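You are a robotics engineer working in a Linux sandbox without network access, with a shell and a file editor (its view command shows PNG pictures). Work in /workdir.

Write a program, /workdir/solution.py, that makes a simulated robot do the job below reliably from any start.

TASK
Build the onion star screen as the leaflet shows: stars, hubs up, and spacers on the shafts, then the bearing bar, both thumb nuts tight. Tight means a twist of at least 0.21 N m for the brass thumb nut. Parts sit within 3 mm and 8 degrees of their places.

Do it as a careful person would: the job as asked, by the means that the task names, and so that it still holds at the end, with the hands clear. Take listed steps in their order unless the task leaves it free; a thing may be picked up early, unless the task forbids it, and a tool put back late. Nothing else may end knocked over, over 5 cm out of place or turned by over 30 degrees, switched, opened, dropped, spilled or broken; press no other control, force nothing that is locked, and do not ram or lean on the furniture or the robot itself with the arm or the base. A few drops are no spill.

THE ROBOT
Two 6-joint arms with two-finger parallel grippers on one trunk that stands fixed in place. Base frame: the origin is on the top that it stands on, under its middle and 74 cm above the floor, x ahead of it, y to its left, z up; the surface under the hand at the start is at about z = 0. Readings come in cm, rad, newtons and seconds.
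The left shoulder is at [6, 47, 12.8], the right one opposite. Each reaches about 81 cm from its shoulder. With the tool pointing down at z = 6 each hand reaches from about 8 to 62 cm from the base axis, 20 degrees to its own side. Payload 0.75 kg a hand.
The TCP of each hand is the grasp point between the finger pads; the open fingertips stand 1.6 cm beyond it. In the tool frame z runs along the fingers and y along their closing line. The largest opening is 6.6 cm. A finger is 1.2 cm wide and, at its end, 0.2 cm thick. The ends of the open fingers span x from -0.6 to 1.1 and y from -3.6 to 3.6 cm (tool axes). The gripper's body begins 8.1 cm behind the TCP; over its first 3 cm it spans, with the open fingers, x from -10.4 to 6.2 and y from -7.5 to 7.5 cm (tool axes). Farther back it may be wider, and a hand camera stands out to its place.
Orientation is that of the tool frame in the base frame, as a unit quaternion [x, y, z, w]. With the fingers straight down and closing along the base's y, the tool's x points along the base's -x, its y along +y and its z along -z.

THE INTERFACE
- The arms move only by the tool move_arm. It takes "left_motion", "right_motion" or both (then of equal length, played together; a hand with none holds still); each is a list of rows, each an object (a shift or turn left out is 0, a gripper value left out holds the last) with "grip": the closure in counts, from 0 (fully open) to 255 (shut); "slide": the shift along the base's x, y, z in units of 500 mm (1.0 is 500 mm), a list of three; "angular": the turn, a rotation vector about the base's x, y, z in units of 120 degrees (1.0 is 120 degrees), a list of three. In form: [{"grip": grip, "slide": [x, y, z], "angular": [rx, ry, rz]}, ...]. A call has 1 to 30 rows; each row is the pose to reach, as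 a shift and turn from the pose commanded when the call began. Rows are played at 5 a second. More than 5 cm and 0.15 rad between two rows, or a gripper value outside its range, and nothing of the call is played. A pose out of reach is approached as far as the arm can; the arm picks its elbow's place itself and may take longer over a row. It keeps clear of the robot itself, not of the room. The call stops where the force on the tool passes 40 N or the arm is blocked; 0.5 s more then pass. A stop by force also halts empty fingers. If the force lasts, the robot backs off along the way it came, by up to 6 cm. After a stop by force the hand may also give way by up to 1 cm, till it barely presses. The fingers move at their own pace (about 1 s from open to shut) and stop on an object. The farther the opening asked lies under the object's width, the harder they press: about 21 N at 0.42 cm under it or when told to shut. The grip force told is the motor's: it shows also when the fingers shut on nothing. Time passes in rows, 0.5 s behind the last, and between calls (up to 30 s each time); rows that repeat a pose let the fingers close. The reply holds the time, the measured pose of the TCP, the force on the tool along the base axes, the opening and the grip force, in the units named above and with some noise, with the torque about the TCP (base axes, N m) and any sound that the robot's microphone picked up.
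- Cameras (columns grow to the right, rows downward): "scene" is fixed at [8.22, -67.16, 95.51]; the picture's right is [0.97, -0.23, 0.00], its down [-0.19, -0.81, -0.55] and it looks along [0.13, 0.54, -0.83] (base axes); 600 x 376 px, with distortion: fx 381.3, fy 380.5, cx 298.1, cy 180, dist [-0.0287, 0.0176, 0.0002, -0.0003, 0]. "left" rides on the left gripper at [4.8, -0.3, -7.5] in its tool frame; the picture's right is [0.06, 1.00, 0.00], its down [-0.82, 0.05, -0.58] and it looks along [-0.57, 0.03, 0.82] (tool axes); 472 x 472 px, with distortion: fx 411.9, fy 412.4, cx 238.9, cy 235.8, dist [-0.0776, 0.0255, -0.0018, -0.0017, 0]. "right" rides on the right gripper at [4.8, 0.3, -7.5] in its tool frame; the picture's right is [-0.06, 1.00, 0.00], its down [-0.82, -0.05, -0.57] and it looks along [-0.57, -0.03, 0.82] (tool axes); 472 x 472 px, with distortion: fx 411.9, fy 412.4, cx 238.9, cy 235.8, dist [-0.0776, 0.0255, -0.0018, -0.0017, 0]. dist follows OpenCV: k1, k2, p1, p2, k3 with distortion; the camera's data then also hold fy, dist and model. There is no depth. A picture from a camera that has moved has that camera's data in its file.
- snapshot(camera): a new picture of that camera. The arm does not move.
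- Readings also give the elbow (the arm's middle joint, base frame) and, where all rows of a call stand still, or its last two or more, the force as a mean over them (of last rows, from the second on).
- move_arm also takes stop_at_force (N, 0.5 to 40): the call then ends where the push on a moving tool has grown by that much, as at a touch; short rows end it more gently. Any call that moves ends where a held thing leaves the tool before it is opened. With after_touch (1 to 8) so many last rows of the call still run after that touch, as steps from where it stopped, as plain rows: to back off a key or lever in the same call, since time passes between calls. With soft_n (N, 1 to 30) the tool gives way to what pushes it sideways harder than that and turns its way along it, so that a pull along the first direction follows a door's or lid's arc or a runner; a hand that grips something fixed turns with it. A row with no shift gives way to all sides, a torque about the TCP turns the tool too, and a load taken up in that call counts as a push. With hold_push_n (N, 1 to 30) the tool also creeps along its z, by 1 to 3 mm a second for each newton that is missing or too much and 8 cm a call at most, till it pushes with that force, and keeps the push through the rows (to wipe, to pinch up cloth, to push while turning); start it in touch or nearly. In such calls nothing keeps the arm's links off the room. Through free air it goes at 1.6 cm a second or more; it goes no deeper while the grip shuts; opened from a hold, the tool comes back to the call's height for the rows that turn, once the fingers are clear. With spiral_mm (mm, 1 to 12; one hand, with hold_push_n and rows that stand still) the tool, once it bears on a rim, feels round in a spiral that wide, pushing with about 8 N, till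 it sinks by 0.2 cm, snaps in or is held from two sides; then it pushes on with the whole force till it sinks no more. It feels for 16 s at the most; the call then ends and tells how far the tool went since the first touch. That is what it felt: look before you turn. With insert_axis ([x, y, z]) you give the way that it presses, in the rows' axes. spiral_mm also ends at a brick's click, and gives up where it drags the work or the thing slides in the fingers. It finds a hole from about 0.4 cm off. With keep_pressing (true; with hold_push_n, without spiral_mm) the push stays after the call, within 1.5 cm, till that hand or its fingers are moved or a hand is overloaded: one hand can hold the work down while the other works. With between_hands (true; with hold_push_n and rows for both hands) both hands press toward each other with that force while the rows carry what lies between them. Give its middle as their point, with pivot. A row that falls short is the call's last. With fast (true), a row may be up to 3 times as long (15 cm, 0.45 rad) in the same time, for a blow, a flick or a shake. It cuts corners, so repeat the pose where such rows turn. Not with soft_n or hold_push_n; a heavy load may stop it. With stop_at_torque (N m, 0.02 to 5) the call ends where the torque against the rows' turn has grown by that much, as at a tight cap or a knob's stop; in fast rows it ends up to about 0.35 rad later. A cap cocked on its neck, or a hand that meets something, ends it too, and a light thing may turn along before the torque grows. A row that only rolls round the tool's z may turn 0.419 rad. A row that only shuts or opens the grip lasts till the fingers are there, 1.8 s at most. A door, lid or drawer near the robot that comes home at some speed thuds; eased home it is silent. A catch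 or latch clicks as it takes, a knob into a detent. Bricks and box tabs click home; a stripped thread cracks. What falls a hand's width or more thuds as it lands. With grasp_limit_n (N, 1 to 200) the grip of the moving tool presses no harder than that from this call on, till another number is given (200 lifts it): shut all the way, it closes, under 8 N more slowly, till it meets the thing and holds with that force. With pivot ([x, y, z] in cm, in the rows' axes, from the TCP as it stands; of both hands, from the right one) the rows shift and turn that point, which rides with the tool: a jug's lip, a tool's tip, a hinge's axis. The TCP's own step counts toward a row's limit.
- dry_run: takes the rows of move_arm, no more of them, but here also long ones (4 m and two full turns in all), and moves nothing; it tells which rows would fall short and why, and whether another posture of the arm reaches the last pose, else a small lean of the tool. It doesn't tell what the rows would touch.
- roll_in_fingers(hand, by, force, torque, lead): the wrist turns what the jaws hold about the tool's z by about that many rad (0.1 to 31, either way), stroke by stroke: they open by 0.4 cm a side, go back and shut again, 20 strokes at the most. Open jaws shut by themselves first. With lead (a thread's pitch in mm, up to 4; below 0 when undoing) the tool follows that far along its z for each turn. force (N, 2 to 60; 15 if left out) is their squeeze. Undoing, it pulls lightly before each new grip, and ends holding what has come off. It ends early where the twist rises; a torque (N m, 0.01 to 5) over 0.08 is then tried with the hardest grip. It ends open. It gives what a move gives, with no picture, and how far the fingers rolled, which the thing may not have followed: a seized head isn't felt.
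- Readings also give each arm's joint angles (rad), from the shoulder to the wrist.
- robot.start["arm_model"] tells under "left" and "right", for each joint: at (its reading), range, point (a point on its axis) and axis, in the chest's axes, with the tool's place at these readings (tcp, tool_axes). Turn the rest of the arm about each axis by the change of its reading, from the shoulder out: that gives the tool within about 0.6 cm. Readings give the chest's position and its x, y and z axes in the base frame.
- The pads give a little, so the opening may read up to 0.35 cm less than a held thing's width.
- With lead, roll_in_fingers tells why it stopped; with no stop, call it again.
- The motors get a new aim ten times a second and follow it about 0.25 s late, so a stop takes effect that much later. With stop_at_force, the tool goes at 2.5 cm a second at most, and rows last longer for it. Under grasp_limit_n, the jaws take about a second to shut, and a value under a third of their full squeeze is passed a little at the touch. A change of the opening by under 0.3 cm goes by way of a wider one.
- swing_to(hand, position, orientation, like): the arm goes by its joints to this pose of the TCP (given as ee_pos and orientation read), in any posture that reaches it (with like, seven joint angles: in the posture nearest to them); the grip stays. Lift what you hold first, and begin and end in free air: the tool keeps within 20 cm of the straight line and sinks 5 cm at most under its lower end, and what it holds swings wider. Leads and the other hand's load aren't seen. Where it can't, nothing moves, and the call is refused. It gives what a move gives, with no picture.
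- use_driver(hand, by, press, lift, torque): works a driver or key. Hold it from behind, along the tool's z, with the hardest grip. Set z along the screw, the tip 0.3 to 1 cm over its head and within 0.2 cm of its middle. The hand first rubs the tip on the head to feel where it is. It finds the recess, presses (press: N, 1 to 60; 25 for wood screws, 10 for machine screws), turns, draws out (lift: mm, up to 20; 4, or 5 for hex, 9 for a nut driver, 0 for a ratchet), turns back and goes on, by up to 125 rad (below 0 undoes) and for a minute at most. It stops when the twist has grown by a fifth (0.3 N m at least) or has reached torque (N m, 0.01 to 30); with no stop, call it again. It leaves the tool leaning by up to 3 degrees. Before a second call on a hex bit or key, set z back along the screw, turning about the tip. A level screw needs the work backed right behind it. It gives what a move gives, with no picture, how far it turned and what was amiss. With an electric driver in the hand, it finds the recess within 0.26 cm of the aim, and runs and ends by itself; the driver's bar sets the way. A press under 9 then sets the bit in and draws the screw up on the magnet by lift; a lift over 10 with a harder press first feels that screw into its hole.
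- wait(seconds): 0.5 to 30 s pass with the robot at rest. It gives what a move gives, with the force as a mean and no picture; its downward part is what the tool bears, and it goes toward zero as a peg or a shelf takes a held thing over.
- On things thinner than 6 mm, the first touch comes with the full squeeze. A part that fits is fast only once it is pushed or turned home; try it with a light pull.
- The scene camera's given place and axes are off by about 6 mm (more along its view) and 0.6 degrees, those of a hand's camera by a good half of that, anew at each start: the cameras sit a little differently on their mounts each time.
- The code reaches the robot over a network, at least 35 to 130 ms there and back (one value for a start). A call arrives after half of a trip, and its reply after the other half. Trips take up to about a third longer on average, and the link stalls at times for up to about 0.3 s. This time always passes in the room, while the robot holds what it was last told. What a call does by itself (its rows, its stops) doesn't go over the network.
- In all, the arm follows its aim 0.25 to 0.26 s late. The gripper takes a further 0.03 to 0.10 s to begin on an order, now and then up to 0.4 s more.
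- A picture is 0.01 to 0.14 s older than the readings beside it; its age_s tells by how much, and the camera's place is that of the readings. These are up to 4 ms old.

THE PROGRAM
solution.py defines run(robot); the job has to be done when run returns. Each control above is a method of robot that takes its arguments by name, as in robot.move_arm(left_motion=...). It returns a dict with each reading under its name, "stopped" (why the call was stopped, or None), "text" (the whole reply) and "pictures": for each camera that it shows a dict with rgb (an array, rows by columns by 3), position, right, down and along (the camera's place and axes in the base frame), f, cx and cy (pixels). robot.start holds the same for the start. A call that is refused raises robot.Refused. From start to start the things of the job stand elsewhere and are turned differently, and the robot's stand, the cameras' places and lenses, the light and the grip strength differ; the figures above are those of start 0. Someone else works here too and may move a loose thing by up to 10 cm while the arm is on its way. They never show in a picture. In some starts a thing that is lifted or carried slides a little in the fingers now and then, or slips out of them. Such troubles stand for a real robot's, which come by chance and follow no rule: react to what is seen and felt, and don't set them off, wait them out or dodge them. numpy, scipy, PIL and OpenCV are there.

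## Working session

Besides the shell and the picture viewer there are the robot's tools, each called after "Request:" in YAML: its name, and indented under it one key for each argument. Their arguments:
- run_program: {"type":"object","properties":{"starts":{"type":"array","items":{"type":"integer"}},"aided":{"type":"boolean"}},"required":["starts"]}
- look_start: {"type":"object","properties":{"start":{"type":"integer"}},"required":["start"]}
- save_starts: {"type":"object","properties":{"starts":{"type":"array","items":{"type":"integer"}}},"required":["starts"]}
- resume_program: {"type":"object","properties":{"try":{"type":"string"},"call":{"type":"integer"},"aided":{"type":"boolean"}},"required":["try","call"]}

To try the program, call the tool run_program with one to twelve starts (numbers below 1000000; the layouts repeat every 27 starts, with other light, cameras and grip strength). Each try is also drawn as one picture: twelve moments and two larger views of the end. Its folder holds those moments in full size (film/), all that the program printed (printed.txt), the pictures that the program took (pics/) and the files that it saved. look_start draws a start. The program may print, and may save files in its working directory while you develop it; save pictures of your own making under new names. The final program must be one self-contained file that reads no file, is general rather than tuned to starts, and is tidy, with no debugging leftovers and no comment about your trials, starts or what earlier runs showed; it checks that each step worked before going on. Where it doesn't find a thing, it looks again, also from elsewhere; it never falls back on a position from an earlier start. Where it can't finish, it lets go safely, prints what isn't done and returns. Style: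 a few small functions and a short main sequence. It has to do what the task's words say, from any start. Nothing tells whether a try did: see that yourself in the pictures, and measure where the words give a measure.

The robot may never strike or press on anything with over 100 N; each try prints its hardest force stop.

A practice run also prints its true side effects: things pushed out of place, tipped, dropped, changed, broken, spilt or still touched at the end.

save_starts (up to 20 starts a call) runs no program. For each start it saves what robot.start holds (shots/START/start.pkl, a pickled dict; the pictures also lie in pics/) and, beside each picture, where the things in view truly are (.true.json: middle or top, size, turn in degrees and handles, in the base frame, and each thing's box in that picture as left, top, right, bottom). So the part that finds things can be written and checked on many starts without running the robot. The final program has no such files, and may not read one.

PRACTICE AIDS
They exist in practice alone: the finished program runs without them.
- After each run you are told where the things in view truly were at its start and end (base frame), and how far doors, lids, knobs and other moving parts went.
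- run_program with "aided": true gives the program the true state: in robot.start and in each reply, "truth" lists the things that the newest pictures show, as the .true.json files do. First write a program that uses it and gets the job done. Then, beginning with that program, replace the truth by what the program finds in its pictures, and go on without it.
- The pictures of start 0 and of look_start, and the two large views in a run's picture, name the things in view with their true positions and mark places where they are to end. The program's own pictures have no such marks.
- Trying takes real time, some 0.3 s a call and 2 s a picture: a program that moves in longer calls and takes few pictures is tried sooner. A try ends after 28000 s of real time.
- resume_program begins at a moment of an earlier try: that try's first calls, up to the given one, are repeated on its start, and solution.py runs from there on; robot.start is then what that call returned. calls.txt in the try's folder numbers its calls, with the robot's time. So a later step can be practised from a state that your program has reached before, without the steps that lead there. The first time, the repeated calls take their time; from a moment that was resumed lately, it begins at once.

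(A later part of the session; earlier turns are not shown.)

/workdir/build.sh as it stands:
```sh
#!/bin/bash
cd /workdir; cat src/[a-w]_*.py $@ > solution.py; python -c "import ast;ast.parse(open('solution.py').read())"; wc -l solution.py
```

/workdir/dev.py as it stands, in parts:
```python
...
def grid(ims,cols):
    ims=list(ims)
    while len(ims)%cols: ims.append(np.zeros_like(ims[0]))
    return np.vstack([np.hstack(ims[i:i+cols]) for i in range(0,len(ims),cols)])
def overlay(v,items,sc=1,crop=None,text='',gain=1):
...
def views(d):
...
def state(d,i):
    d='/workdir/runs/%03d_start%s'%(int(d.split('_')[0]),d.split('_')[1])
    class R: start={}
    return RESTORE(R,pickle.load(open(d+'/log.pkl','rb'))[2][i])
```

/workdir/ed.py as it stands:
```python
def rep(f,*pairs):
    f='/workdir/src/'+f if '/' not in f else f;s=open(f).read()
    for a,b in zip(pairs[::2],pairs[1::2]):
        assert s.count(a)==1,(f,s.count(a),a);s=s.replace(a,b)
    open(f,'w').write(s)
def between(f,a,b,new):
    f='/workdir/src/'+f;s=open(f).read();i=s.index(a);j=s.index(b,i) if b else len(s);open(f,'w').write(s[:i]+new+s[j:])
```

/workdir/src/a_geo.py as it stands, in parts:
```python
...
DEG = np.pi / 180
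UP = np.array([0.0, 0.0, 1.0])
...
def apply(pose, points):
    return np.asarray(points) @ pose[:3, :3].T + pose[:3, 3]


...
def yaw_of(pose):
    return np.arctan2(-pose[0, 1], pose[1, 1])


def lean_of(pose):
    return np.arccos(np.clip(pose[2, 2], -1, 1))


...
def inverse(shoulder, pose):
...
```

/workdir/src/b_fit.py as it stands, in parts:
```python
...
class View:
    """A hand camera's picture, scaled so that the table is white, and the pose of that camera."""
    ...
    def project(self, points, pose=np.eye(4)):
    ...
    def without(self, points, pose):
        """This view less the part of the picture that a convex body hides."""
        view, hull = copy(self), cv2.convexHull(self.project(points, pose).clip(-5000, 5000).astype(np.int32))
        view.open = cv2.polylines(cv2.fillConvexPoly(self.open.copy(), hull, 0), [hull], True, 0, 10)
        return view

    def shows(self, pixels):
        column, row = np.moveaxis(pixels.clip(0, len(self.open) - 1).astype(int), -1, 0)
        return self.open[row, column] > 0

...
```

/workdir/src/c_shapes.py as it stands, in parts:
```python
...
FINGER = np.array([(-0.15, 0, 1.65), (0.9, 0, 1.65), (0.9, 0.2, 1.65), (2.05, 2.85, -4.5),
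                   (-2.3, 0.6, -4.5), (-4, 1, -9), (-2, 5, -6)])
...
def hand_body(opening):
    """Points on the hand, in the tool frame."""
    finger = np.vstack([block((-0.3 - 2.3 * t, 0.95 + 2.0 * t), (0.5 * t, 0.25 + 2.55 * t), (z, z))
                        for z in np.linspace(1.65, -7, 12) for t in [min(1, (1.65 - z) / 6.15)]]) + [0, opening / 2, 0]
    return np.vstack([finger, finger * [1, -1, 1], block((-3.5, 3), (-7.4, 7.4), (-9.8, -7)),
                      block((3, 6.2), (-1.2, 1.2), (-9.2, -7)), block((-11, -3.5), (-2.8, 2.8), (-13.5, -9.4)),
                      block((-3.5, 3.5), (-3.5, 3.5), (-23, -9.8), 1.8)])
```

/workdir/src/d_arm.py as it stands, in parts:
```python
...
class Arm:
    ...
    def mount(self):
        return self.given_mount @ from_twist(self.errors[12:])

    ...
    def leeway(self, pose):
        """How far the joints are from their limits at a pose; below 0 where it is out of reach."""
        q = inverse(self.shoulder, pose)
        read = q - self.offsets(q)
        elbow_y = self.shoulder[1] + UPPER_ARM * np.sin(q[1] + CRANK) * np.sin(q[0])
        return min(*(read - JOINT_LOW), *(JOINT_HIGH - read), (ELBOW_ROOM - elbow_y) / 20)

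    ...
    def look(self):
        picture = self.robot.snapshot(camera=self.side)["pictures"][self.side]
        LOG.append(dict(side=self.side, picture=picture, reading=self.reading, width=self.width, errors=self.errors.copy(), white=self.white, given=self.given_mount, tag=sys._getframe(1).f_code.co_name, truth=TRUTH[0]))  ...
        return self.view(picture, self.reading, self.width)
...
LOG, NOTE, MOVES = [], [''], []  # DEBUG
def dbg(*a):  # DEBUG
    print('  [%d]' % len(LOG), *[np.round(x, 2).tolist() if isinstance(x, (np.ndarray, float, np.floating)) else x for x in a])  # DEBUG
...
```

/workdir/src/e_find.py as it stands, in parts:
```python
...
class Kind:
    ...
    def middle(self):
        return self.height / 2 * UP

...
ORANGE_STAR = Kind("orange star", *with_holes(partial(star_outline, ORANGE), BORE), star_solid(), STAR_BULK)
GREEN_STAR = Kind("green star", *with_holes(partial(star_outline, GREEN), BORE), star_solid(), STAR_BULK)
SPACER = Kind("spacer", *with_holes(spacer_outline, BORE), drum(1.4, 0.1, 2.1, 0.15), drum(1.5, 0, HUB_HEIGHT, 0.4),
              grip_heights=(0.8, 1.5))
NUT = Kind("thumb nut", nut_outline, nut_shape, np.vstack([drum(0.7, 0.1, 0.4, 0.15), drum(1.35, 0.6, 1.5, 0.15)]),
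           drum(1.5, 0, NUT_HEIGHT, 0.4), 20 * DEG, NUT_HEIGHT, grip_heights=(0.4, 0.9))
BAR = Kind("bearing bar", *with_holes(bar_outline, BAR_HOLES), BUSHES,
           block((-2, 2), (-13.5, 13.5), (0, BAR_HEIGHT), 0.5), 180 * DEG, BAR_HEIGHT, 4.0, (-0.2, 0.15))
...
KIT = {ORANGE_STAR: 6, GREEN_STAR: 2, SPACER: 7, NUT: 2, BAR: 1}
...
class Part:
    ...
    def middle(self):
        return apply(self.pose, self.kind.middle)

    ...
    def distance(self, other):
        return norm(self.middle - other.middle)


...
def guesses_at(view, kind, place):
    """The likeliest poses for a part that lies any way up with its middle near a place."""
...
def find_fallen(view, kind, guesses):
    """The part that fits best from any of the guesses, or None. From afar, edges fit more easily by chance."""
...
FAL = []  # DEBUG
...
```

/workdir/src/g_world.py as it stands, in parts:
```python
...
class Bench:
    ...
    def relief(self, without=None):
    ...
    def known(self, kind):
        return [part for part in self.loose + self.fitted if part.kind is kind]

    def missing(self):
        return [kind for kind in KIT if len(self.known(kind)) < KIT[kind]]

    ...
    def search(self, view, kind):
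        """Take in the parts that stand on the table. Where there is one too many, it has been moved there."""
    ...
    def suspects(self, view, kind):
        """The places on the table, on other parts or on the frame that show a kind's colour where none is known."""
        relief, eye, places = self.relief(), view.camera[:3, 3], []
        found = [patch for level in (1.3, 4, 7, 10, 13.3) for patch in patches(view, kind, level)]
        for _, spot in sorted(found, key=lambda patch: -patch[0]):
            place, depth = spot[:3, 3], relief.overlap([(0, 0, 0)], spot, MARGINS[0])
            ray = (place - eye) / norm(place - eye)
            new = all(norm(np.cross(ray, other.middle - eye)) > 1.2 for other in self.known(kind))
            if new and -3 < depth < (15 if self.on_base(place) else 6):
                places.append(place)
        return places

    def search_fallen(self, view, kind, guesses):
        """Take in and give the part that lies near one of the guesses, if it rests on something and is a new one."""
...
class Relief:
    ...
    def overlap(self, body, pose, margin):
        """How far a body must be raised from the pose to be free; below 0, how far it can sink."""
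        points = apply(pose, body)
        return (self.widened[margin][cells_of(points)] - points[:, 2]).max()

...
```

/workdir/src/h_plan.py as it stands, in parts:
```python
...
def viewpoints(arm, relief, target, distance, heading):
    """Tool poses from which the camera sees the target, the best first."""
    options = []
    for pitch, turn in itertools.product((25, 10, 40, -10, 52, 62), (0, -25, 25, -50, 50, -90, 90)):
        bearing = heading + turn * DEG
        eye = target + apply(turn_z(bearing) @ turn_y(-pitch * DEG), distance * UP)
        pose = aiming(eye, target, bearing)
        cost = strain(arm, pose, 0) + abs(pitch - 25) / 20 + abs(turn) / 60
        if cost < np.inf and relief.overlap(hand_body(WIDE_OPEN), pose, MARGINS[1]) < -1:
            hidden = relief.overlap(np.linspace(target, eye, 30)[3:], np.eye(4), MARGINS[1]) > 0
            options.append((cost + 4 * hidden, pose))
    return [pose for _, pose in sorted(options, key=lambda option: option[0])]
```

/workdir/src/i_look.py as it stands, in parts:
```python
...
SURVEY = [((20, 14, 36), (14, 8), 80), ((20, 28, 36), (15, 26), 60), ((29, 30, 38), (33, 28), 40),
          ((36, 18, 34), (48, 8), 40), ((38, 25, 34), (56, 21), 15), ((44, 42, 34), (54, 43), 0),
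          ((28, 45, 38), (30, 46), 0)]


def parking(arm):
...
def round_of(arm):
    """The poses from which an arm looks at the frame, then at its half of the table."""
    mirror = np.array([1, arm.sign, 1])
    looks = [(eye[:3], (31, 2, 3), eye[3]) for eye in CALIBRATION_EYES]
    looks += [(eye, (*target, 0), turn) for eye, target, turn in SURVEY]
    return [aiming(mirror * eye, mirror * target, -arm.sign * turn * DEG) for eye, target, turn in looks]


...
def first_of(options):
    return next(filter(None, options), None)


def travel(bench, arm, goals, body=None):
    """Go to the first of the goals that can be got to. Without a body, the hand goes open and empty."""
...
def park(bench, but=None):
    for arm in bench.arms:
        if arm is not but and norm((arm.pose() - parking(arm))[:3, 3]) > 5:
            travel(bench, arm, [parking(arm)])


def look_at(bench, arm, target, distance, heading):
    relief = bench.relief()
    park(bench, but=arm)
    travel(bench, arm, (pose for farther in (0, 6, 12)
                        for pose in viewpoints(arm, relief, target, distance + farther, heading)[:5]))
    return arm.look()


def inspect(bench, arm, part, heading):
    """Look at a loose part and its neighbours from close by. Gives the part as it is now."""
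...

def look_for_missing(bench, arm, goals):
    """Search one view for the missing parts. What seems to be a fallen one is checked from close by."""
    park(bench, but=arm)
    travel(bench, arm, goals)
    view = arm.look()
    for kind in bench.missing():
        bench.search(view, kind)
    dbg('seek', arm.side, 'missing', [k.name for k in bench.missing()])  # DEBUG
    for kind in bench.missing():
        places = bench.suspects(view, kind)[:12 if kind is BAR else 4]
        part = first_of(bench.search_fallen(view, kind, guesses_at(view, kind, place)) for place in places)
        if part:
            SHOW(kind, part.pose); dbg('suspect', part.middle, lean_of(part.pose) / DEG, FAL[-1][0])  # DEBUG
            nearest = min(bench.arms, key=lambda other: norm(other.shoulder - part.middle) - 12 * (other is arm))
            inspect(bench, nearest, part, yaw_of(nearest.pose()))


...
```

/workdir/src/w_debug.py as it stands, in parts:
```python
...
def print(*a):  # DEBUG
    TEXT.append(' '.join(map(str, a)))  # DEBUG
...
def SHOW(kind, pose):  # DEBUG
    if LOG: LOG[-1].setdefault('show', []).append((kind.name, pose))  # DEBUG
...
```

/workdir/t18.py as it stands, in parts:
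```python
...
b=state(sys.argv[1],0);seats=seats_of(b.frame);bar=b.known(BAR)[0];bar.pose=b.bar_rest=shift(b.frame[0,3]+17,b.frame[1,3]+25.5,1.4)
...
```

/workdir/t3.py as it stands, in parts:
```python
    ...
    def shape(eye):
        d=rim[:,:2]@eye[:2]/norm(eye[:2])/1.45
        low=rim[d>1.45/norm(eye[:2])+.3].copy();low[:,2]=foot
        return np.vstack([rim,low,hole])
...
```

```bash
cd /workdir && export OMP_NUM_THREADS=1 && grep -v "nut \[.*\] 0\.[0-9]*$\|settle" runs/035_start52/log.txt | head -90 | cut -c1-160
```

```text
CHECK 0 thumb nut call 605
  [1] seek left missing ['thumb nut']
  [2] seek left missing ['thumb nut']
  [3] seek left missing ['thumb nut']
  [4] seek left missing ['thumb nut']
  [5] seek left missing ['thumb nut']
  [6] seek left missing ['thumb nut']
  [7] seek left missing ['thumb nut']
  [8] seek left missing ['thumb nut']
  [9] seek left missing ['thumb nut']
  [10] seek left missing ['thumb nut']
  [11] seek left missing ['thumb nut']
  [12] seek left missing ['thumb nut']
  [13] seek left missing ['thumb nut']
  [14] seek left missing ['thumb nut']
  [15] seek left missing ['thumb nut']
  [16] seek left missing ['thumb nut']
  [17] seek left missing ['thumb nut']
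  [18] seek right missing ['thumb nut']
  [19] seek right missing ['thumb nut']
  [20] seek right missing ['thumb nut']
  [21] seek right missing ['thumb nut']
  [22] seek right missing ['thumb nut']
  [23] seek right missing ['thumb nut']
  [24] seek right missing ['thumb nut']
  [25] seek right missing ['thumb nut']
  [25] suspect [1.97, 10.08, 0.68] 90.61 0.82
  [26] inspect [1.94, 8.1, 1.24, -90.3, 15.0, 83.0] moved [0.06, -1.19, 0.54] 0.87
CHECK 1 thumb nut call 664
== thumb nut [11.8 13.8] from [2.  8.9 1.2] 92 VIA [11.72824 16.     ] t 1544.4
  [27] inspect [1.95, 8.31, 1.6, -90.1, 12.9, 83.2] moved [0.01, 0.21, 0.37] 0.89
  [27] plan left 5.35 heading -96.94 tilt 33.35 to lean 15.0
  [28] pre [0.06, -0.03, -0.01, -0.2, -0.3, -0.2] 0.91
  [28] down [0.1, 0.1, 0.05] [1.6, -0.1, 3.1]
  [29] release [0.1, 0.2, 0.02] 2.71
  [30] seek left missing []
CHECK 2 thumb nut call 683
== thumb nut [11.8 13.8] from [11.8 18.   0.7] 0  t 1595.3
  [31] inspect [11.79, 18.17, 0.05, -0.1, 0.0, 1.6] moved [-0.05, 0.14, 0.16] 0.83
  [31] plan left 0.5 heading -78.38 tilt 0.06 to lean 0.0
  [32] pre [-0.02, 0.02, -0.05, 0.1, 0.1, -0.0] 0.95
  [32] down [-0.11, -0.01, 0.02] [0.1, -0.8, 3.5]
  [33] hold [-0.01, -0.09, -0.02, -0.5, 0.3, 1.4] sup 0.98 w 2.71 25.7
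  [34] hold [0.01, 0.01, -0.01, 0.1, -0.1, 0.0] sup 0.91 w 2.71 25.1
  [35] hold [-0.01, 0.0, 0.0, 0.1, 0.1, 0.2] sup 0.98 w 2.71 24.9
  [35] lagging 0.24 [6.3, -10.3, 7.1]
  [35] sink 14.67 [-0.13, 0.04, 0.24, -0.3, -0.1, 0.2] [6.3, -10.3, 7.1] 2.8
  [35] lagging 0.64 [5.1, -7.9, 9.6]
  [35] sink 14.27 [-0.14, 0.03, 0.64, -0.8, -0.2, 0.1] [5.1, -7.9, 9.6] 2.8
  [35] WIGGLED 14.27 [-0.12, -0.07, 0.64, -0.9, -0.1, -0.2] [7.6, -10.0, 7.8]
  [37] hold [0.0, -0.0, 0.0, 0.0, 0.0, 0.0] sup 0.94 w 2.71 24.6
  [38] hold [0.0, 0.0, -0.0, 0.1, 0.0, 0.0] sup 0.94 w 2.71 24.9
  [38] lagging 0.21 [7.1, -12.1, 4.5]
  [38] sink 14.67 [0.09, -0.05, 0.19, -0.4, -0.4, -0.1] [4.0, -6.6, 4.2] 2.9
  [38] sink 14.27 [0.07, 0.03, 0.37, -0.3, -0.3, -0.1] [4.7, -7.8, 2.4] 2.9
  [38] rolled 14.64 [5.5, -7.3, 2.8]
  [38] rolled 14.38 [-2.6, 3.9, -3.7]
  [38] rolled 14.38 [-1.9, 4.3, -3.1]
  [38] rolled 14.38 [-3.5, 5.7, -6.3]
  [38] rolled 14.37 [3.2, -4.2, 3.7]
  [38] start 14.37 [3.2, -4.2, 3.7]
CHECK 3 thumb nut call 722
STOP left row 29 (left hand): the torque grew by the amount asked 1814.2 [32.64  5.89 16.12] [-2.8  2.2  0.1]
STOP left row 5 (left hand): the torque grew by the amount asked 1824.6 [32.92  5.78 15.59] [-1.9  2.9 -0.7]
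STOP left row 4 (left hand): the torque grew by the amount asked 1833.5 [32.93  5.78 15.9 ] [-1.5  3.7 -1. ]
ALL DONE
```

```bash
cd /workdir && export OMP_NUM_THREADS=1 && cat t18.py; cat > t22.py <<'E'
from dev import *
V=views('33_52');b=state('33_52',36)
xs,ys=np.arange(72,-14,-4),np.arange(56,-57,-4)
P=np.array([[(x,y,1.2) for y in ys] for x in xs]);N=np.zeros(P.shape[:2],int)
rel=b.relief()
for a in b.arms:
    l=[l for l in V.log if l['side']==a.side][0];pic=V[V.log.index(l) if False else [i for i,m in enumerate(V.log) if m is l][0]].picture
    for pose in (round_of(a) if len(sys.argv)<2 else round_of(a,SURVEY+CORNERS)):
        v=View(pic,pose@a.mount(),a.white)
        if a.leeway(pose)<0.05 or rel.overlap(hand_body(6.6),pose,2.0)>-3: print('bad',a.side,pose[:3,3],a.leeway(pose),rel.overlap(hand_body(6.6),pose,2.0),inverse(a.shoulder,pose))
        for side in(1,-1): v=v.without((FINGER+[0,3.3,0])*[1,side,1],pose)
        h,s=v.camera[2,3]-1.3,-v.camera[2,2];c=apply(v.camera,h/s*UP)
        ok=(abs(P-c).max(-1)<.75*h+3)&(norm(P-v.camera[:3,3],axis=-1)<46)
        for d in[(1.5,0,0),(-1.5,0,0),(0,1.5,0),(0,-1.5,0)]: ok&=v.shows(v.project(P+d))
        for i,j in zip(*np.nonzero(ok)):
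            if rel.overlap(np.linspace(P[i,j],v.camera[:3,3],30)[1:],np.eye(4),.4)>0: ok[i,j]=False
        N+=ok
print('   ',*['%3d'%y for y in ys])
for x,r,p in zip(xs,N,P): print('%3d'%x,*['  #' if rel.overlap([q],np.eye(4),.4)>0 else '%3d'%n if n else '  .' for n,q in zip(r,p)])
E
python t22.py; cat src/f_cal.py | head -12
```

```text
from dev import *
b=state(sys.argv[1],0);seats=seats_of(b.frame);bar=b.known(BAR)[0];bar.pose=b.bar_rest=shift(b.frame[0,3]+17,b.frame[1,3]+25.5,1.4)
kind,n={'s':(SPACER,12),'n':(NUT,17),'o':(ORANGE_STAR,14)}[sys.argv[2]]
b.fitted=[Part(s.kind,s.pose) for s in seats[:n]];seat=seats[n];b.loose=[bar] if n<15 else [];base=list(b.loose);r0=b.relief()
print(kind.name,b.frame[:2,3]);pl=[Seat(kind,shift(x,y),1.5,False) for x,y in((22,30),(30,-30))]
for x in range(66,-1,-2):
    row=''
    for y in range(54,-55,-2):
        p=Part(kind,shift(x,y));pts=apply(p.pose,kind.bulk*[.8,.8,1])
        if r0.widened[.4][cells_of(pts)].max()>0: row+='#';continue
        row+='.' if any(plan_transfer([a],r0,p,s) for a,s in sorted(zip(b.arms,pl),key=lambda t:-t[0].sign*y)) else 'X'
    print('%2d'%x,row,flush=True)
bad left [23.898  1.522 23.313] 0.3524954680397674 61.53223797767196 [-1.465  0.547  0.933  0.735  1.812  1.204]
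bad left [18.69  11.681 27.503] 0.0017912668115727115 -25.225873833137783 [-1.183  0.33   1.01  -0.097  2.163  0.262]
bad left [19.204 26.719 27.224] 0.04228345175643167 -25.119504589206535 [-0.941 -0.072  1.591 -0.075  2.122  0.154]
bad left [30.613 28.966 29.304] 0.04994622994058773 -27.559245501724096 [-0.656  0.067  1.313  0.043  2.115  0.045]
bad left [29.364 45.238 29.204] 0.039288961501056985 -27.481454447659367 [-0.069 -0.137  1.57  -0.008  2.125 -0.085]
bad right [23.898 -1.522 23.313] 0.32962190899150645 61.53223797767196 [ 1.465  0.547  0.933 -0.735  1.812 -1.204]
bad right [ 18.69  -11.681  27.503] -0.02161283580021056 -20.585338015735495 [ 1.183  0.33   1.01   0.097  2.163 -0.262]
bad right [ 19.204 -26.719  27.224] 0.018940605519736753 -16.923803016185083 [ 0.941 -0.072  1.591  0.075  2.122 -0.154]
bad right [ 30.613 -28.966  29.304] 0.026614975916447126 -19.089471383503287 [ 0.656  0.067  1.313 -0.043  2.115 -0.045]
bad right [ 29.364 -45.238  29.204] 0.01594158521446376 -27.481454447659367 [ 0.069 -0.137  1.57   0.008  2.125  0.085]
     56  52  48  44  40  36  32  28  24  20  16  12   8   4   0  -4  -8 -12 -16 -20 -24 -28 -32 -36 -40 -44 -48 -52 -56
 72   1   1   1   1   1   1   1   1   .   .   #   #   #   #   #   #   #   #   #   #   #   1   1   1   1   1   1   1   1
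 68   1   1   1   1   1   1   2   2   1   1   #   #   #   #   #   #   #   #   #   #   #   1   2   1   1   1   1   1   1
 64   1   1   1   1   1   1   2   1   1   1   #   #   #   #   #   #   #   #   #   #   #   1   2   1   1   1   1   1   1
 60   .   1   1   1   1   1   1   1   1   1   #   #   #   #   #   #   #   #   #   #   #   1   .   1   1   1   1   1   .
 56   .   1   2   2   2   1   1   2   3   1   #   #   #   #   #   #   #   #   #   #   #   2   .   1   2   1   1   1   .
 52   1   2   2   2   3   3   3   #   3   2   4   #   3   5   4   6   4   2   4   2   3   2   3   3   3   2   2   2   1
 48   2   2   2   2   3   3   4   #   4   4   5   #   9   9  10  10   9  10   5   3   4   4   4   3   3   2   2   2   2
 44   2   2   2   2   2   2   3   1   3   4   6   7  11   9   9   6   9   6   5   3   4   2   3   2   2   2   2   2   2
 40   1   1   2   2   1   2   1   1   1   3   6  10   8   8   4   5   5   5   3   2   1   1   1   2   1   2   2   1   1
 36   1   1   2   2   2   2   1   1   1   2   8  10   9   #   #   #   #   #   #   1   1   1   1   2   2   2   2   1   1
 32   1   1   2   2   2   2   1   1   1   4   7  11   8   #   #   #   #   #   #   2   1   1   1   1   2   2   2   1   1
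 28   1   1   1   1   3   1   1   1   2   7   9   9  15   #   #   #   #   #   #   7   2   1   1   1   3   1   1   1   1
 24   1   1   1   2   2   3   2   2   2   4   5   7  14  16  17  16  14   8   6   4   2   3   2   3   2   2   1   1   1
 20   1   1   1   1   2   2   3   2   2   3   4   8   8  14  19  14   9   8   4   3   2   3   3   2   2   1   1   1   1
 16   .   #   #   #   1   1   1   1   2   3   2   7   6  10  11  10   6   6   3   3   2   1   1   1   1   #   #   #   .
 12   #   #   #   #   #   1   1   1   1   2   2   4   4   7   8   7   4   4   2   2   1   1   1   1   #   #   #   #   #
  8   #   #   #   #   #   #   1   1   1   1   2   4   3   3   4   3   3   3   1   1   1   1   1   #   #   #   #   #   #
  4   #   #   #   #   #   #   1   1   1   .   1   1   2   2   #   1   1   2   1   .   .   1   1   #   #   #   #   #   #
  0   #   #   #   #   #   .   1   1   1   .   1   1   .   #   #   #   .   1   1   .   1   1   1   .   #   #   #   #   #
 -4   .   #   #   #   .   .   .   1   1   .   1   1   .   .   #   .   .   1   1   .   1   1   .   .   .   #   #   #   .
 -8   .   .   .   .   .   .   .   .   .   .   .   .   .   .   .   .   .   .   .   .   .   1   .   .   .   .   .   .   .
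-12   .   .   .   .   .   .   .   .   .   .   .   .   .   .   .   .   .   .   .   .   .   .   .   .   .   .   .   .   .


# ---------------------------------------------------------------- calibration on the empty frame

CALIBRATION_EYES = [(26, 12, 34, 60), (22, 2, 32, 150), (16, 20, 32, 150), (37, 29, 27, 120),
                    (25, 36, 27, 0), (34, 10, 32, -30), (16, 14, 32, -30), (24, 18, 27, 60)]
ERROR_SPREAD = np.r_[[0.015, 0.01, 0.01, 0.05, 0.05, 0.05], [0.003] * 6, [0.4] * 3, [0.007] * 3]
TABLE_MIDDLE = shift(31, 0, 0)


def sight_frame(view, known):
    """Fit the whole frame near its known pose, or else its wooden base where that shows. None if it doesn't."""
```

View /workdir/start0/pics/000_scene.png

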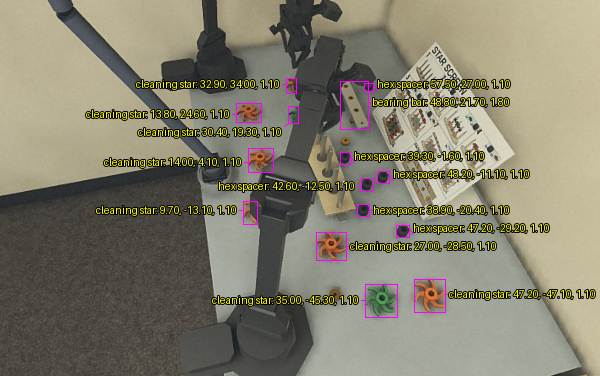

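```bash
cd /workdir && export OMP_NUM_THREADS=1 && cat > t23.py <<'E'
from dev import *
V=views('35_52');b=state('35_52',0);p=state('35_52',1).loose[0];ims=[]
for i in range(26):
    v=V[i];u=v.project(p.middle)
    if (u>0).all() and (u<472).all():
        s=b.suspects(v,NUT);FAL.clear()
        print(i,u,v.shows(v.project(NUT.solid,p.pose)).mean(),np.round(s[:6],1).tolist())
        r=find_fallen(v,NUT,guesses_at(v,NUT,p.middle));print('   ',r and r.middle,FAL and FAL[-1][:2],0.48+0.007*norm(v.camera[:3,3]-p.middle))
        ims.append(overlay(v,[(NUT.outline,p.pose)],.8,text=str(i)))
cv2.imwrite('view/a.png',grid(ims,4))
E
python t23.py
```

```text
10 [ 90.875 139.653] 0.5496766607877719 [[1.9, 8.8, 1.3], [26.9, 11.4, 1.3]]
    None [] 0.754513284816647
11 [ 17.83  262.322] 0.0 [[2.6, 21.3, 1.3], [25.8, 32.9, 1.3], [29.6, 5.9, 1.3]]
    None [] 0.7836286580039389
19 [435.693 287.006] 0.0 [[45.5, 8.1, 1.3], [21.5, -7.9, 1.3], [29.1, 4.1, 1.3]]
    None [] 0.8851927418383294
24 [384.734 312.626] 1.0 [[2.1, 9.6, 1.3], [29.7, 5.6, 1.3], [29.1, 3.9, 4.0], [28.1, 2.4, 7.0], [26.3, -11.0, 1.3], [1.1, -7.6, 1.3]]
    [2.044 9.99  0.806] (np.float64(0.8154538915760842), np.float64(1.0)) 0.7979725307714255
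25 [190.923 167.431] 1.0 [[2.0, 9.1, 1.3], [2.4, 17.1, 1.3]]
    [2.035 8.892 1.227] (np.float64(0.8694026399176106), np.float64(1.0)) 0.5960621671025632
```

View /workdir/view/a.png

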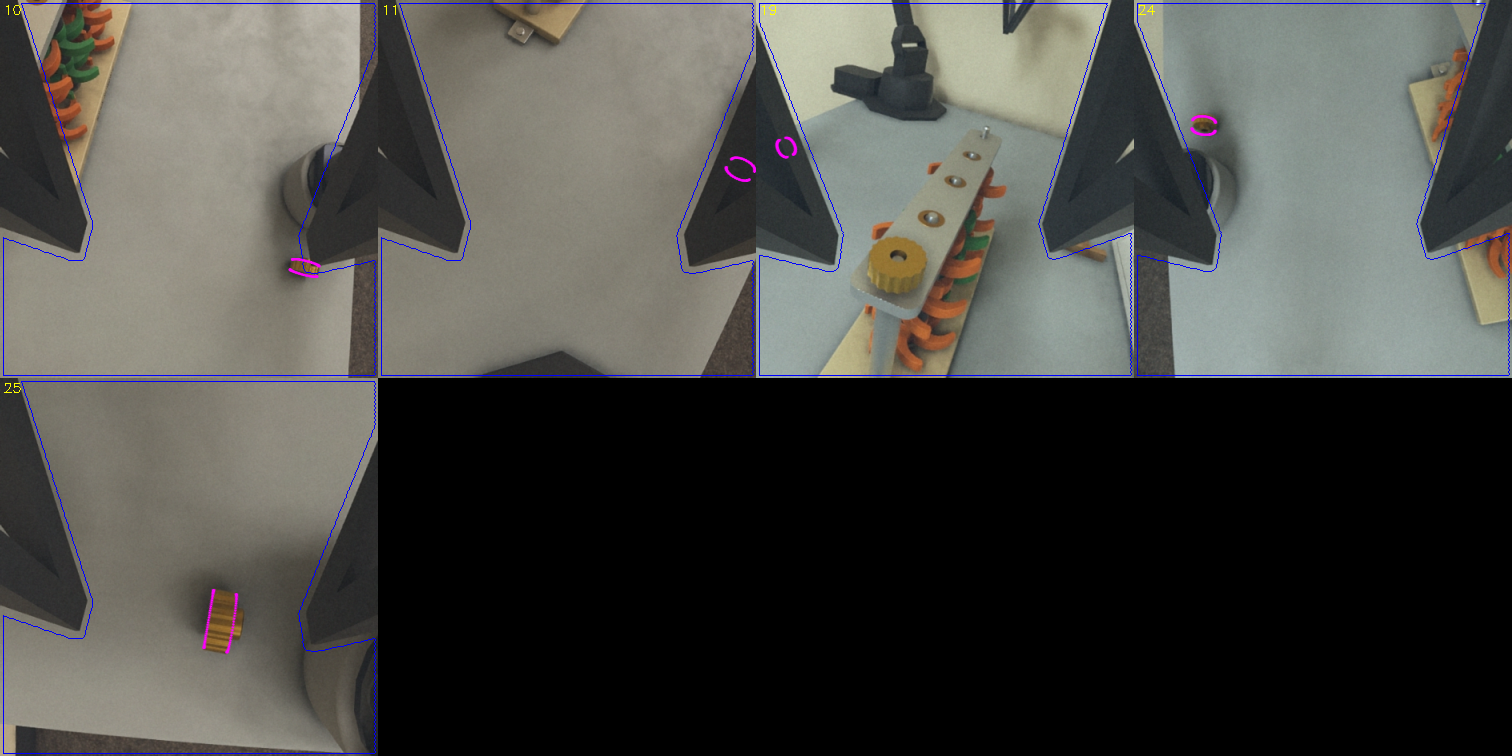

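```bash
cd /workdir && export OMP_NUM_THREADS=1 && python - <<'E'
from ed import *
rep('g_world.py','''        """The places on the table, on other parts or on the frame that show a kind's colour where none is known."""''',
'''        """The scores and places, on the table or on other things, at which a kind's colour shows unexplained."""''',
'''        for _, spot in sorted(found, key=lambda patch: -patch[0]):''','''        for score, spot in sorted(found, key=lambda patch: -patch[0]):''',
'''                places.append(place)
''','''                places.append((score, place))
''')
between('i_look.py','def look_for_missing',None,'''def nearest_arm(bench, place):
    return min(bench.arms, key=lambda arm: norm(arm.shoulder - place) - 12 * (arm is bench.busy))


def look_for_missing(bench, arm, goals):
    """Search one view for the missing parts. What seems to be a fallen one is checked from close by.
    Gives the scores and places of what has their colour."""
    park(bench, but=arm)
    travel(bench, arm, goals)
    view, hints = arm.look(), []
    for kind in bench.missing():
        bench.search(view, kind)
    dbg('seek', arm.side, 'missing', [k.name for k in bench.missing()])  # DEBUG
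    for kind in bench.missing():
        suspects = bench.suspects(view, kind)[:12 if kind is BAR else 4]
        part = first_of(bench.search_fallen(view, kind, guesses_at(view, kind, place)) for _, place in suspects)
        if part:
            SHOW(kind, part.pose); dbg('suspect', part.middle, lean_of(part.pose) / DEG, FAL[-1][0])  # DEBUG
            nearest = nearest_arm(bench, part.middle)
            inspect(bench, nearest, part, yaw_of(nearest.pose()))
        hints += suspects
    return hints


def lookouts(bench, hints):
    """Arms and poses to look for missing parts from: round where the hand last held one, then all over the table,
    then close to the best of the hints gathered so far."""
    first, places = bench.busy, []
    last = first.pose() if first.parted_at is None else first.parted_at
    for turn in (0, 80, -80):
        yield first, viewpoints(first, bench.relief(), last[:3, 3] * [1, 1, 0], 32, yaw_of(last) + turn * DEG)
    for arm in sorted(bench.arms, key=lambda arm: arm is not first):
        yield from ((arm, [pose]) for pose in round_of(arm))
    for _, place in sorted(hints, key=lambda hint: -hint[0]):
        if len(places) < 6 and all(norm(place - other) > 6 for other in places):
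            places.append(place)
            dbg('hint', place, _)  # DEBUG
            arm = nearest_arm(bench, place)
            x, y, _ = place - arm.shoulder
            yield arm, viewpoints(arm, bench.relief(), place, 22, np.arctan2(y, x))


def seek(bench):
    """Look round until no part is missing, or there is nowhere left to look."""
    hints = []
    for arm, goals in lookouts(bench, hints):
        if not bench.missing():
            break
        with suppress(Trouble):
            hints += look_for_missing(bench, arm, goals)
''')
rep('i_look.py','distance + farther, heading)[:5]))','distance + farther, heading)))')
rep('h_plan.py','''    return [pose for _, pose in sorted(options, key=lambda option: option[0])]''','''    return [pose for _, pose in sorted(options, key=lambda option: option[0])[:5]]''',
'"""Tool poses from which the camera sees the target, the best first."""','"""A few tool poses from which the camera sees the target, the best first."""')
E
cat > t23.py <<'E'
from dev import *
V=views('35_52');b=state('35_52',0)
for kind in (NUT,SPACER,ORANGE_STAR,GREEN_STAR):
    H=[]
    for i in range(24): H+=b.suspects(V[i],kind)[:4]
    pl=[]
    for s,p in sorted(H,key=lambda h:-h[0]):
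        if len(pl)<8 and all(norm(p-o)>6 for o in pl): pl.append(p);print(kind.name,round(s,2),p.round(1))
E
python t23.py
```

```text
thumb nut 0.62 [31.6 -6.6  1.3]
thumb nut 0.57 [ 31.4 -16.8   1.3]
thumb nut 0.46 [40.3 -1.2  1.3]
thumb nut 0.45 [39.9 -8.8  1.3]
thumb nut 0.43 [31.4  6.5  1.3]
thumb nut 0.38 [ 36.8 -26.5   1.3]
thumb nut 0.37 [ 40.9 -16.9   1.3]
thumb nut 0.36 [57.4 -8.1  4. ]
spacer 0.52 [ 35.3 -21.7   1.3]
spacer 0.52 [61.5 17.7 13.3]
spacer 0.47 [ 34.9 -12.9   1.3]
spacer 0.44 [38.6  4.6  1.3]
spacer 0.44 [10.7 37.2  4. ]
spacer 0.42 [56.3 16.5  1.3]
spacer 0.42 [ 33.1 -13.1   7. ]
spacer 0.39 [12.3 35.6 10. ]
orange star 0.57 [33.5 -3.9  1.3]
orange star 0.52 [ 32.1 -10.3   4. ]
orange star 0.5 [29.8 -0.9 10. ]
orange star 0.5 [36.9  5.4  1.3]
orange star 0.49 [33.5 24.5  1.3]
orange star 0.44 [31.   1.9  1.3]
orange star 0.39 [ 29.6 -11.   10. ]
orange star 0.36 [33.5 18.5  1.3]
green star 0.45 [32.9 -1.8  1.3]
green star 0.39 [31.  -4.6  7. ]
green star 0.38 [ 33.5 -13.    1.3]
green star 0.28 [ 45.  -10.    1.3]
green star 0.27 [38.  17.6  1.3]
green star 0.27 [32.1  4.5  4. ]
green star 0.25 [34.2  7.3 10. ]
green star 0.25 [19.3 -5.9  1.3]
```

```bash
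cd /workdir && export OMP_NUM_THREADS=1 && cp bak/src_1140/g_world.py src/ && python - <<'E'
from ed import *
between('i_look.py','def look_for_missing',None,'''def look_for_missing(bench, arm, goals):
    """Search one view for the missing parts. What seems to be a fallen one is checked from close by."""
    park(bench, but=arm)
    travel(bench, arm, goals)
    view = arm.look()
    for kind in bench.missing():
        bench.search(view, kind)
    dbg('seek', arm.side, 'missing', [k.name for k in bench.missing()])  # DEBUG
    for kind in bench.missing():
        places = bench.suspects(view, kind)[:12 if kind is BAR else 4]
        part = first_of(bench.search_fallen(view, kind, guesses_at(view, kind, place)) for place in places)
        if part:
            SHOW(kind, part.pose); dbg('suspect', part.middle, lean_of(part.pose) / DEG, FAL[-1][0])  # DEBUG
            nearest = nearest_arm(bench, part.middle)
            inspect(bench, nearest, part, yaw_of(nearest.pose()))


def lookouts(bench):
    """Arms and poses from which to look for missing parts: round where the hand last held one,
    then all over the table, from high up and from lower down."""
    first, relief = bench.busy, bench.relief()
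    last = first.pose() if first.parted_at is None else first.parted_at
    below = last[:3, 3] * [1, 1, 0]
    for turn in (0, 80, -80):
        yield first, viewpoints(first, relief, below, 32, yaw_of(last) + turn * DEG)
    for arm in sorted(bench.arms, key=lambda arm: arm is not first):
        yield from ((arm, [pose]) for pose in round_of(arm))
    for place in sorted(SWEEP, key=lambda place: norm(place - below)):
        arm = nearest_arm(bench, place)
        x, y, _ = place - arm.shoulder
        yield arm, viewpoints(arm, relief, place, 28, np.arctan2(y, x))


def seek(bench):
    """Look round until no part is missing, or there is nowhere left to look from."""
    for arm, goals in itertools.takewhile(lambda _: bench.missing(), lookouts(bench)):
        with suppress(Trouble):
            look_for_missing(bench, arm, goals)
''')
rep('i_look.py','''          ((28, 45, 38), (30, 46), 0)]
''','''          ((28, 45, 38), (30, 46), 0)]
SWEEP = np.array([(x, y, 0) for x in range(5, 62, 14) for y in range(-49, 50, 14) if x > 5 or abs(y) < 40])
''')
E
cat > t22.py <<'E'
from dev import *
V=views('33_52');b=state('33_52',36)
xs,ys=np.arange(72,-4,-3),np.arange(54,-57,-3)
P=np.array([[(x,y,1.2) for y in ys] for x in xs]);N=np.zeros(P.shape[:2],int)
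rel=b.relief();pics={a.side:V[[i for i,m in enumerate(V.log) if m['side']==a.side][0]].picture for a in b.arms}
L=list(lookouts(b))[33:];print(len(L),sum(bool(g) for a,g in L))
for a,goals in L:
    for pose in goals[:1]:
        v=View(pics[a.side],pose@a.mount(),a.white)
        for side in(1,-1): v=v.without((FINGER+[0,3.3,0])*[1,side,1],pose)
        h,s=v.camera[2,3]-1.3,-v.camera[2,2];c=apply(v.camera,h/s*UP)
        ok=(abs(P-c).max(-1)<.75*h+3)&(norm(P-v.camera[:3,3],axis=-1)<38)
        for d in[(1.5,0,0),(-1.5,0,0),(0,1.5,0),(0,-1.5,0)]: ok&=v.shows(v.project(P+d))
        for i,j in zip(*np.nonzero(ok)):
            if rel.overlap(np.linspace(P[i,j],v.camera[:3,3],30)[1:],np.eye(4),.4)>0: ok[i,j]=False
        N+=ok
print('   ',*['%3d'%y for y in ys])
for x,r,p in zip(xs,N,P): print('%3d'%x,*['  #' if rel.overlap([q],np.eye(4),.4)>0 else '%3d'%n if n else '  .' for n,q in zip(r,p)])
E
python t22.py
```

```text
38 38
     54  51  48  45  42  39  36  33  30  27  24  21  18  15  12   9   6   3   0  -3  -6  -9 -12 -15 -18 -21 -24 -27 -30 -33 -36 -39 -42 -45 -48 -51 -54
 72   1   1   1   1   2   2   1   1   1   2   2   2   1   #   #   #   #   #   #   #   #   #   #   #   #   #   #   2   1   1   1   2   2   1   1   1   1
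 69   1   1   1   1   2   1   1   1   1   2   2   2   1   #   #   #   #   #   #   #   #   #   #   #   #   #   #   2   1   1   1   1   2   1   1   1   1
 66   1   1   1   1   2   1   1   1   1   2   3   2   1   #   #   #   #   #   #   #   #   #   #   #   #   #   #   2   1   1   1   1   2   1   1   1   1
 63   2   2   2   2   3   3   2   2   2   3   2   2   3   #   #   #   #   #   #   #   #   #   #   #   #   #   #   2   2   2   2   3   2   2   2   2   2
 60   2   2   3   2   3   3   2   3   3   2   3   2   3   #   #   #   #   #   #   #   #   #   #   #   #   #   #   2   2   3   2   3   3   2   3   2   2
 57   2   2   3   3   4   4   2   3   3   2   3   3   4   #   #   #   #   #   #   #   #   #   #   #   #   #   #   2   3   3   2   4   4   3   3   2   2
 54   2   2   3   3   4   3   2   2   2   3   3   3   2   1   2   3   3   2   2   2   4   4   2   2   3   2   3   3   3   2   2   3   4   3   3   2   2
 51   1   1   2   1   2   1   1   2   2   #   2   3   4   2   #   3   4   4   1   2   3   3   2   3   4   4   2   3   1   1   2   2   2   1   1   1   1
 48   2   2   2   2   2   2   1   3   2   #   1   3   3   3   #   2   3   3   2   2   2   3   4   3   3   3   1   3   2   3   2   3   2   2   2   2   2
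 45   2   2   3   3   2   2   2   3   3   2   2   2   3   3   2   2   2   3   3   2   1   1   2   3   4   3   3   2   3   3   2   3   2   3   3   2   2
 42   2   2   4   4   3   2   2   2   3   2   3   3   2   2   2   3   3   3   3   1   1   1   1   2   3   3   3   2   3   2   2   3   3   3   4   2   2
 39   2   2   3   3   3   3   2   4   2   2   3   3   4   1   2   4   3   1   .   1   1   .   .   .   2   3   3   2   2   3   2   4   3   3   3   2   2
 36   1   1   3   3   3   2   2   3   3   3   2   2   4   4   3   3   #   #   #   #   #   #   #   #   #   1   2   3   3   3   3   2   2   2   2   1   1
 33   1   2   3   3   2   2   3   4   3   3   2   2   4   3   3   3   #   #   #   #   #   #   #   #   #   1   1   3   3   4   3   2   2   2   3   2   1
 30   1   2   2   2   3   2   3   3   5   3   3   2   2   4   2   2   #   #   #   #   #   #   #   #   #   1   2   2   4   3   3   2   3   3   3   2   1
 27   1   2   3   2   2   3   3   4   3   3   2   3   4   2   2   2   4   3   3   2   3   2   1   2   3   3   2   2   3   4   3   4   3   2   2   2   1
 24   2   2   2   1   1   3   3   4   3   3   3   3   4   3   3   4   3   3   4   2   3   3   2   3   5   3   3   4   4   4   3   2   1   1   2   2   2
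 21   1   2   2   2   2   2   3   3   2   2   2   3   2   2   2   4   4   3   3   2   3   3   2   2   3   3   2   2   2   2   2   2   2   2   2   1   1
 18   1   1   1   1   3   3   1   1   3   3   2   1   1   2   2   3   4   5   4   3   3   3   2   2   1   1   3   2   2   1   1   3   2   .   .   1   1
 15   #   #   #   #   #   2   1   1   2   2   1   2   2   1   3   4   5   6   6   4   4   4   4   3   2   2   1   2   2   1   1   1   #   #   #   #   #
 12   #   #   #   #   #   #   2   2   1   3   3   3   3   1   2   4   4   3   3   3   3   3   3   2   2   3   3   3   2   1   1   #   #   #   #   #   #
  9   #   #   #   #   #   #   #   2   2   2   3   3   3   2   3   3   3   3   3   2   3   3   3   2   2   3   3   2   3   2   #   #   #   #   #   #   #
  6   #   #   #   #   #   #   #   2   2   2   2   3   3   2   2   2   3   3   3   1   2   3   2   2   2   3   3   2   1   1   #   #   #   #   #   #   #
  3   #   #   #   #   #   #   #   1   1   2   2   2   2   2   2   2   2   #   #   #   2   2   2   2   2   2   2   2   1   1   #   #   #   #   #   #   #
  0   #   #   #   #   #   #   1   1   1   2   2   2   2   2   2   2   2   #   #   #   2   2   2   2   2   2   2   2   1   1   1   #   #   #   #   #   #
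 -3   #   #   #   #   #   1   .   .   1   2   2   1   1   1   2   2   1   #   #   #   1   1   1   2   1   1   1   2   1   .   .   1   #   #   #   #   #
```

```bash
cd /workdir && export OMP_NUM_THREADS=1 && cat src/x_slip.py; cat > src/x_ghost.py <<'E'
_fill = fill
def fill(bench, seat):
    if len(bench.fitted) == (4, 10, 16, 17)[int(abs(bench.frame[1, 3]) * 1000) % 4]:
        for arm, goals in lookouts(bench):
            before = list(bench.loose)
            for k in (SPACER, NUT, ORANGE_STAR if len(bench.fitted) % 4 else GREEN_STAR): KIT[k] += 1
            try: look_for_missing(bench, arm, goals)
            except Trouble as t: print('ghost trouble', t)
            for k in (SPACER, NUT, ORANGE_STAR if len(bench.fitted) % 4 else GREEN_STAR): KIT[k] -= 1
            for p in bench.loose:
                if all(p.distance(o) > 2.5 or o.kind is not p.kind for o in before): print('Try GHOST', len(LOG), p.kind.name, p.middle.round(1), p.fallen)
            bench.loose = before
    return _fill(bench, seat)
E
./build.sh src/x_ghost.py
```

```text
RNG=[None];DROPPED=set();RATE=0.45
_bring=bring
def bring(bench,arm,seat,hold):
    RNG[0]=rng=RNG[0] or np.random.default_rng(int(abs(bench.frame[0,3])*1e4)+len(bench.fitted))
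    if id(seat) not in DROPPED and rng.uniform()<RATE and not (RESUME[0] and len(bench.fitted)==len(RESUME[0]['bench']['fitted'])):
        DROPPED.add(id(seat))
        pose=placing(arm,bench.relief(),seat,hold)[1];goal=raised(pose@hold,seat.entry+1.4)
        way=bench.relief().route(arm,goal,load_of(seat.kind,hold))
        if way:
            path=arm.line(way,2.6);path+=path[-1:]*3;k=int(rng.uniform(.3,.92)*(len(path)-3));n=[0];orig=arm.robot
            class Dropper:
                Refused=orig.Refused
                def move_arm(s,**kw):
                    for r in kw[arm.side+'_motion']:
                        n[0]+=1
                        if n[0]>k: r['grip']=60
                    return orig.move_arm(**kw)
            arm.robot=Dropper();arm.play(path[:k+4]);arm.robot=orig;arm.rebase();arm.holding=False
            print('DROP',seat.kind.name,(forward(arm.shoulder,path[k])@inv(hold))[:3,3].round(1));raise Trouble('drop')
    return _bring(bench,arm,seat,hold)
1687 solution.py
```

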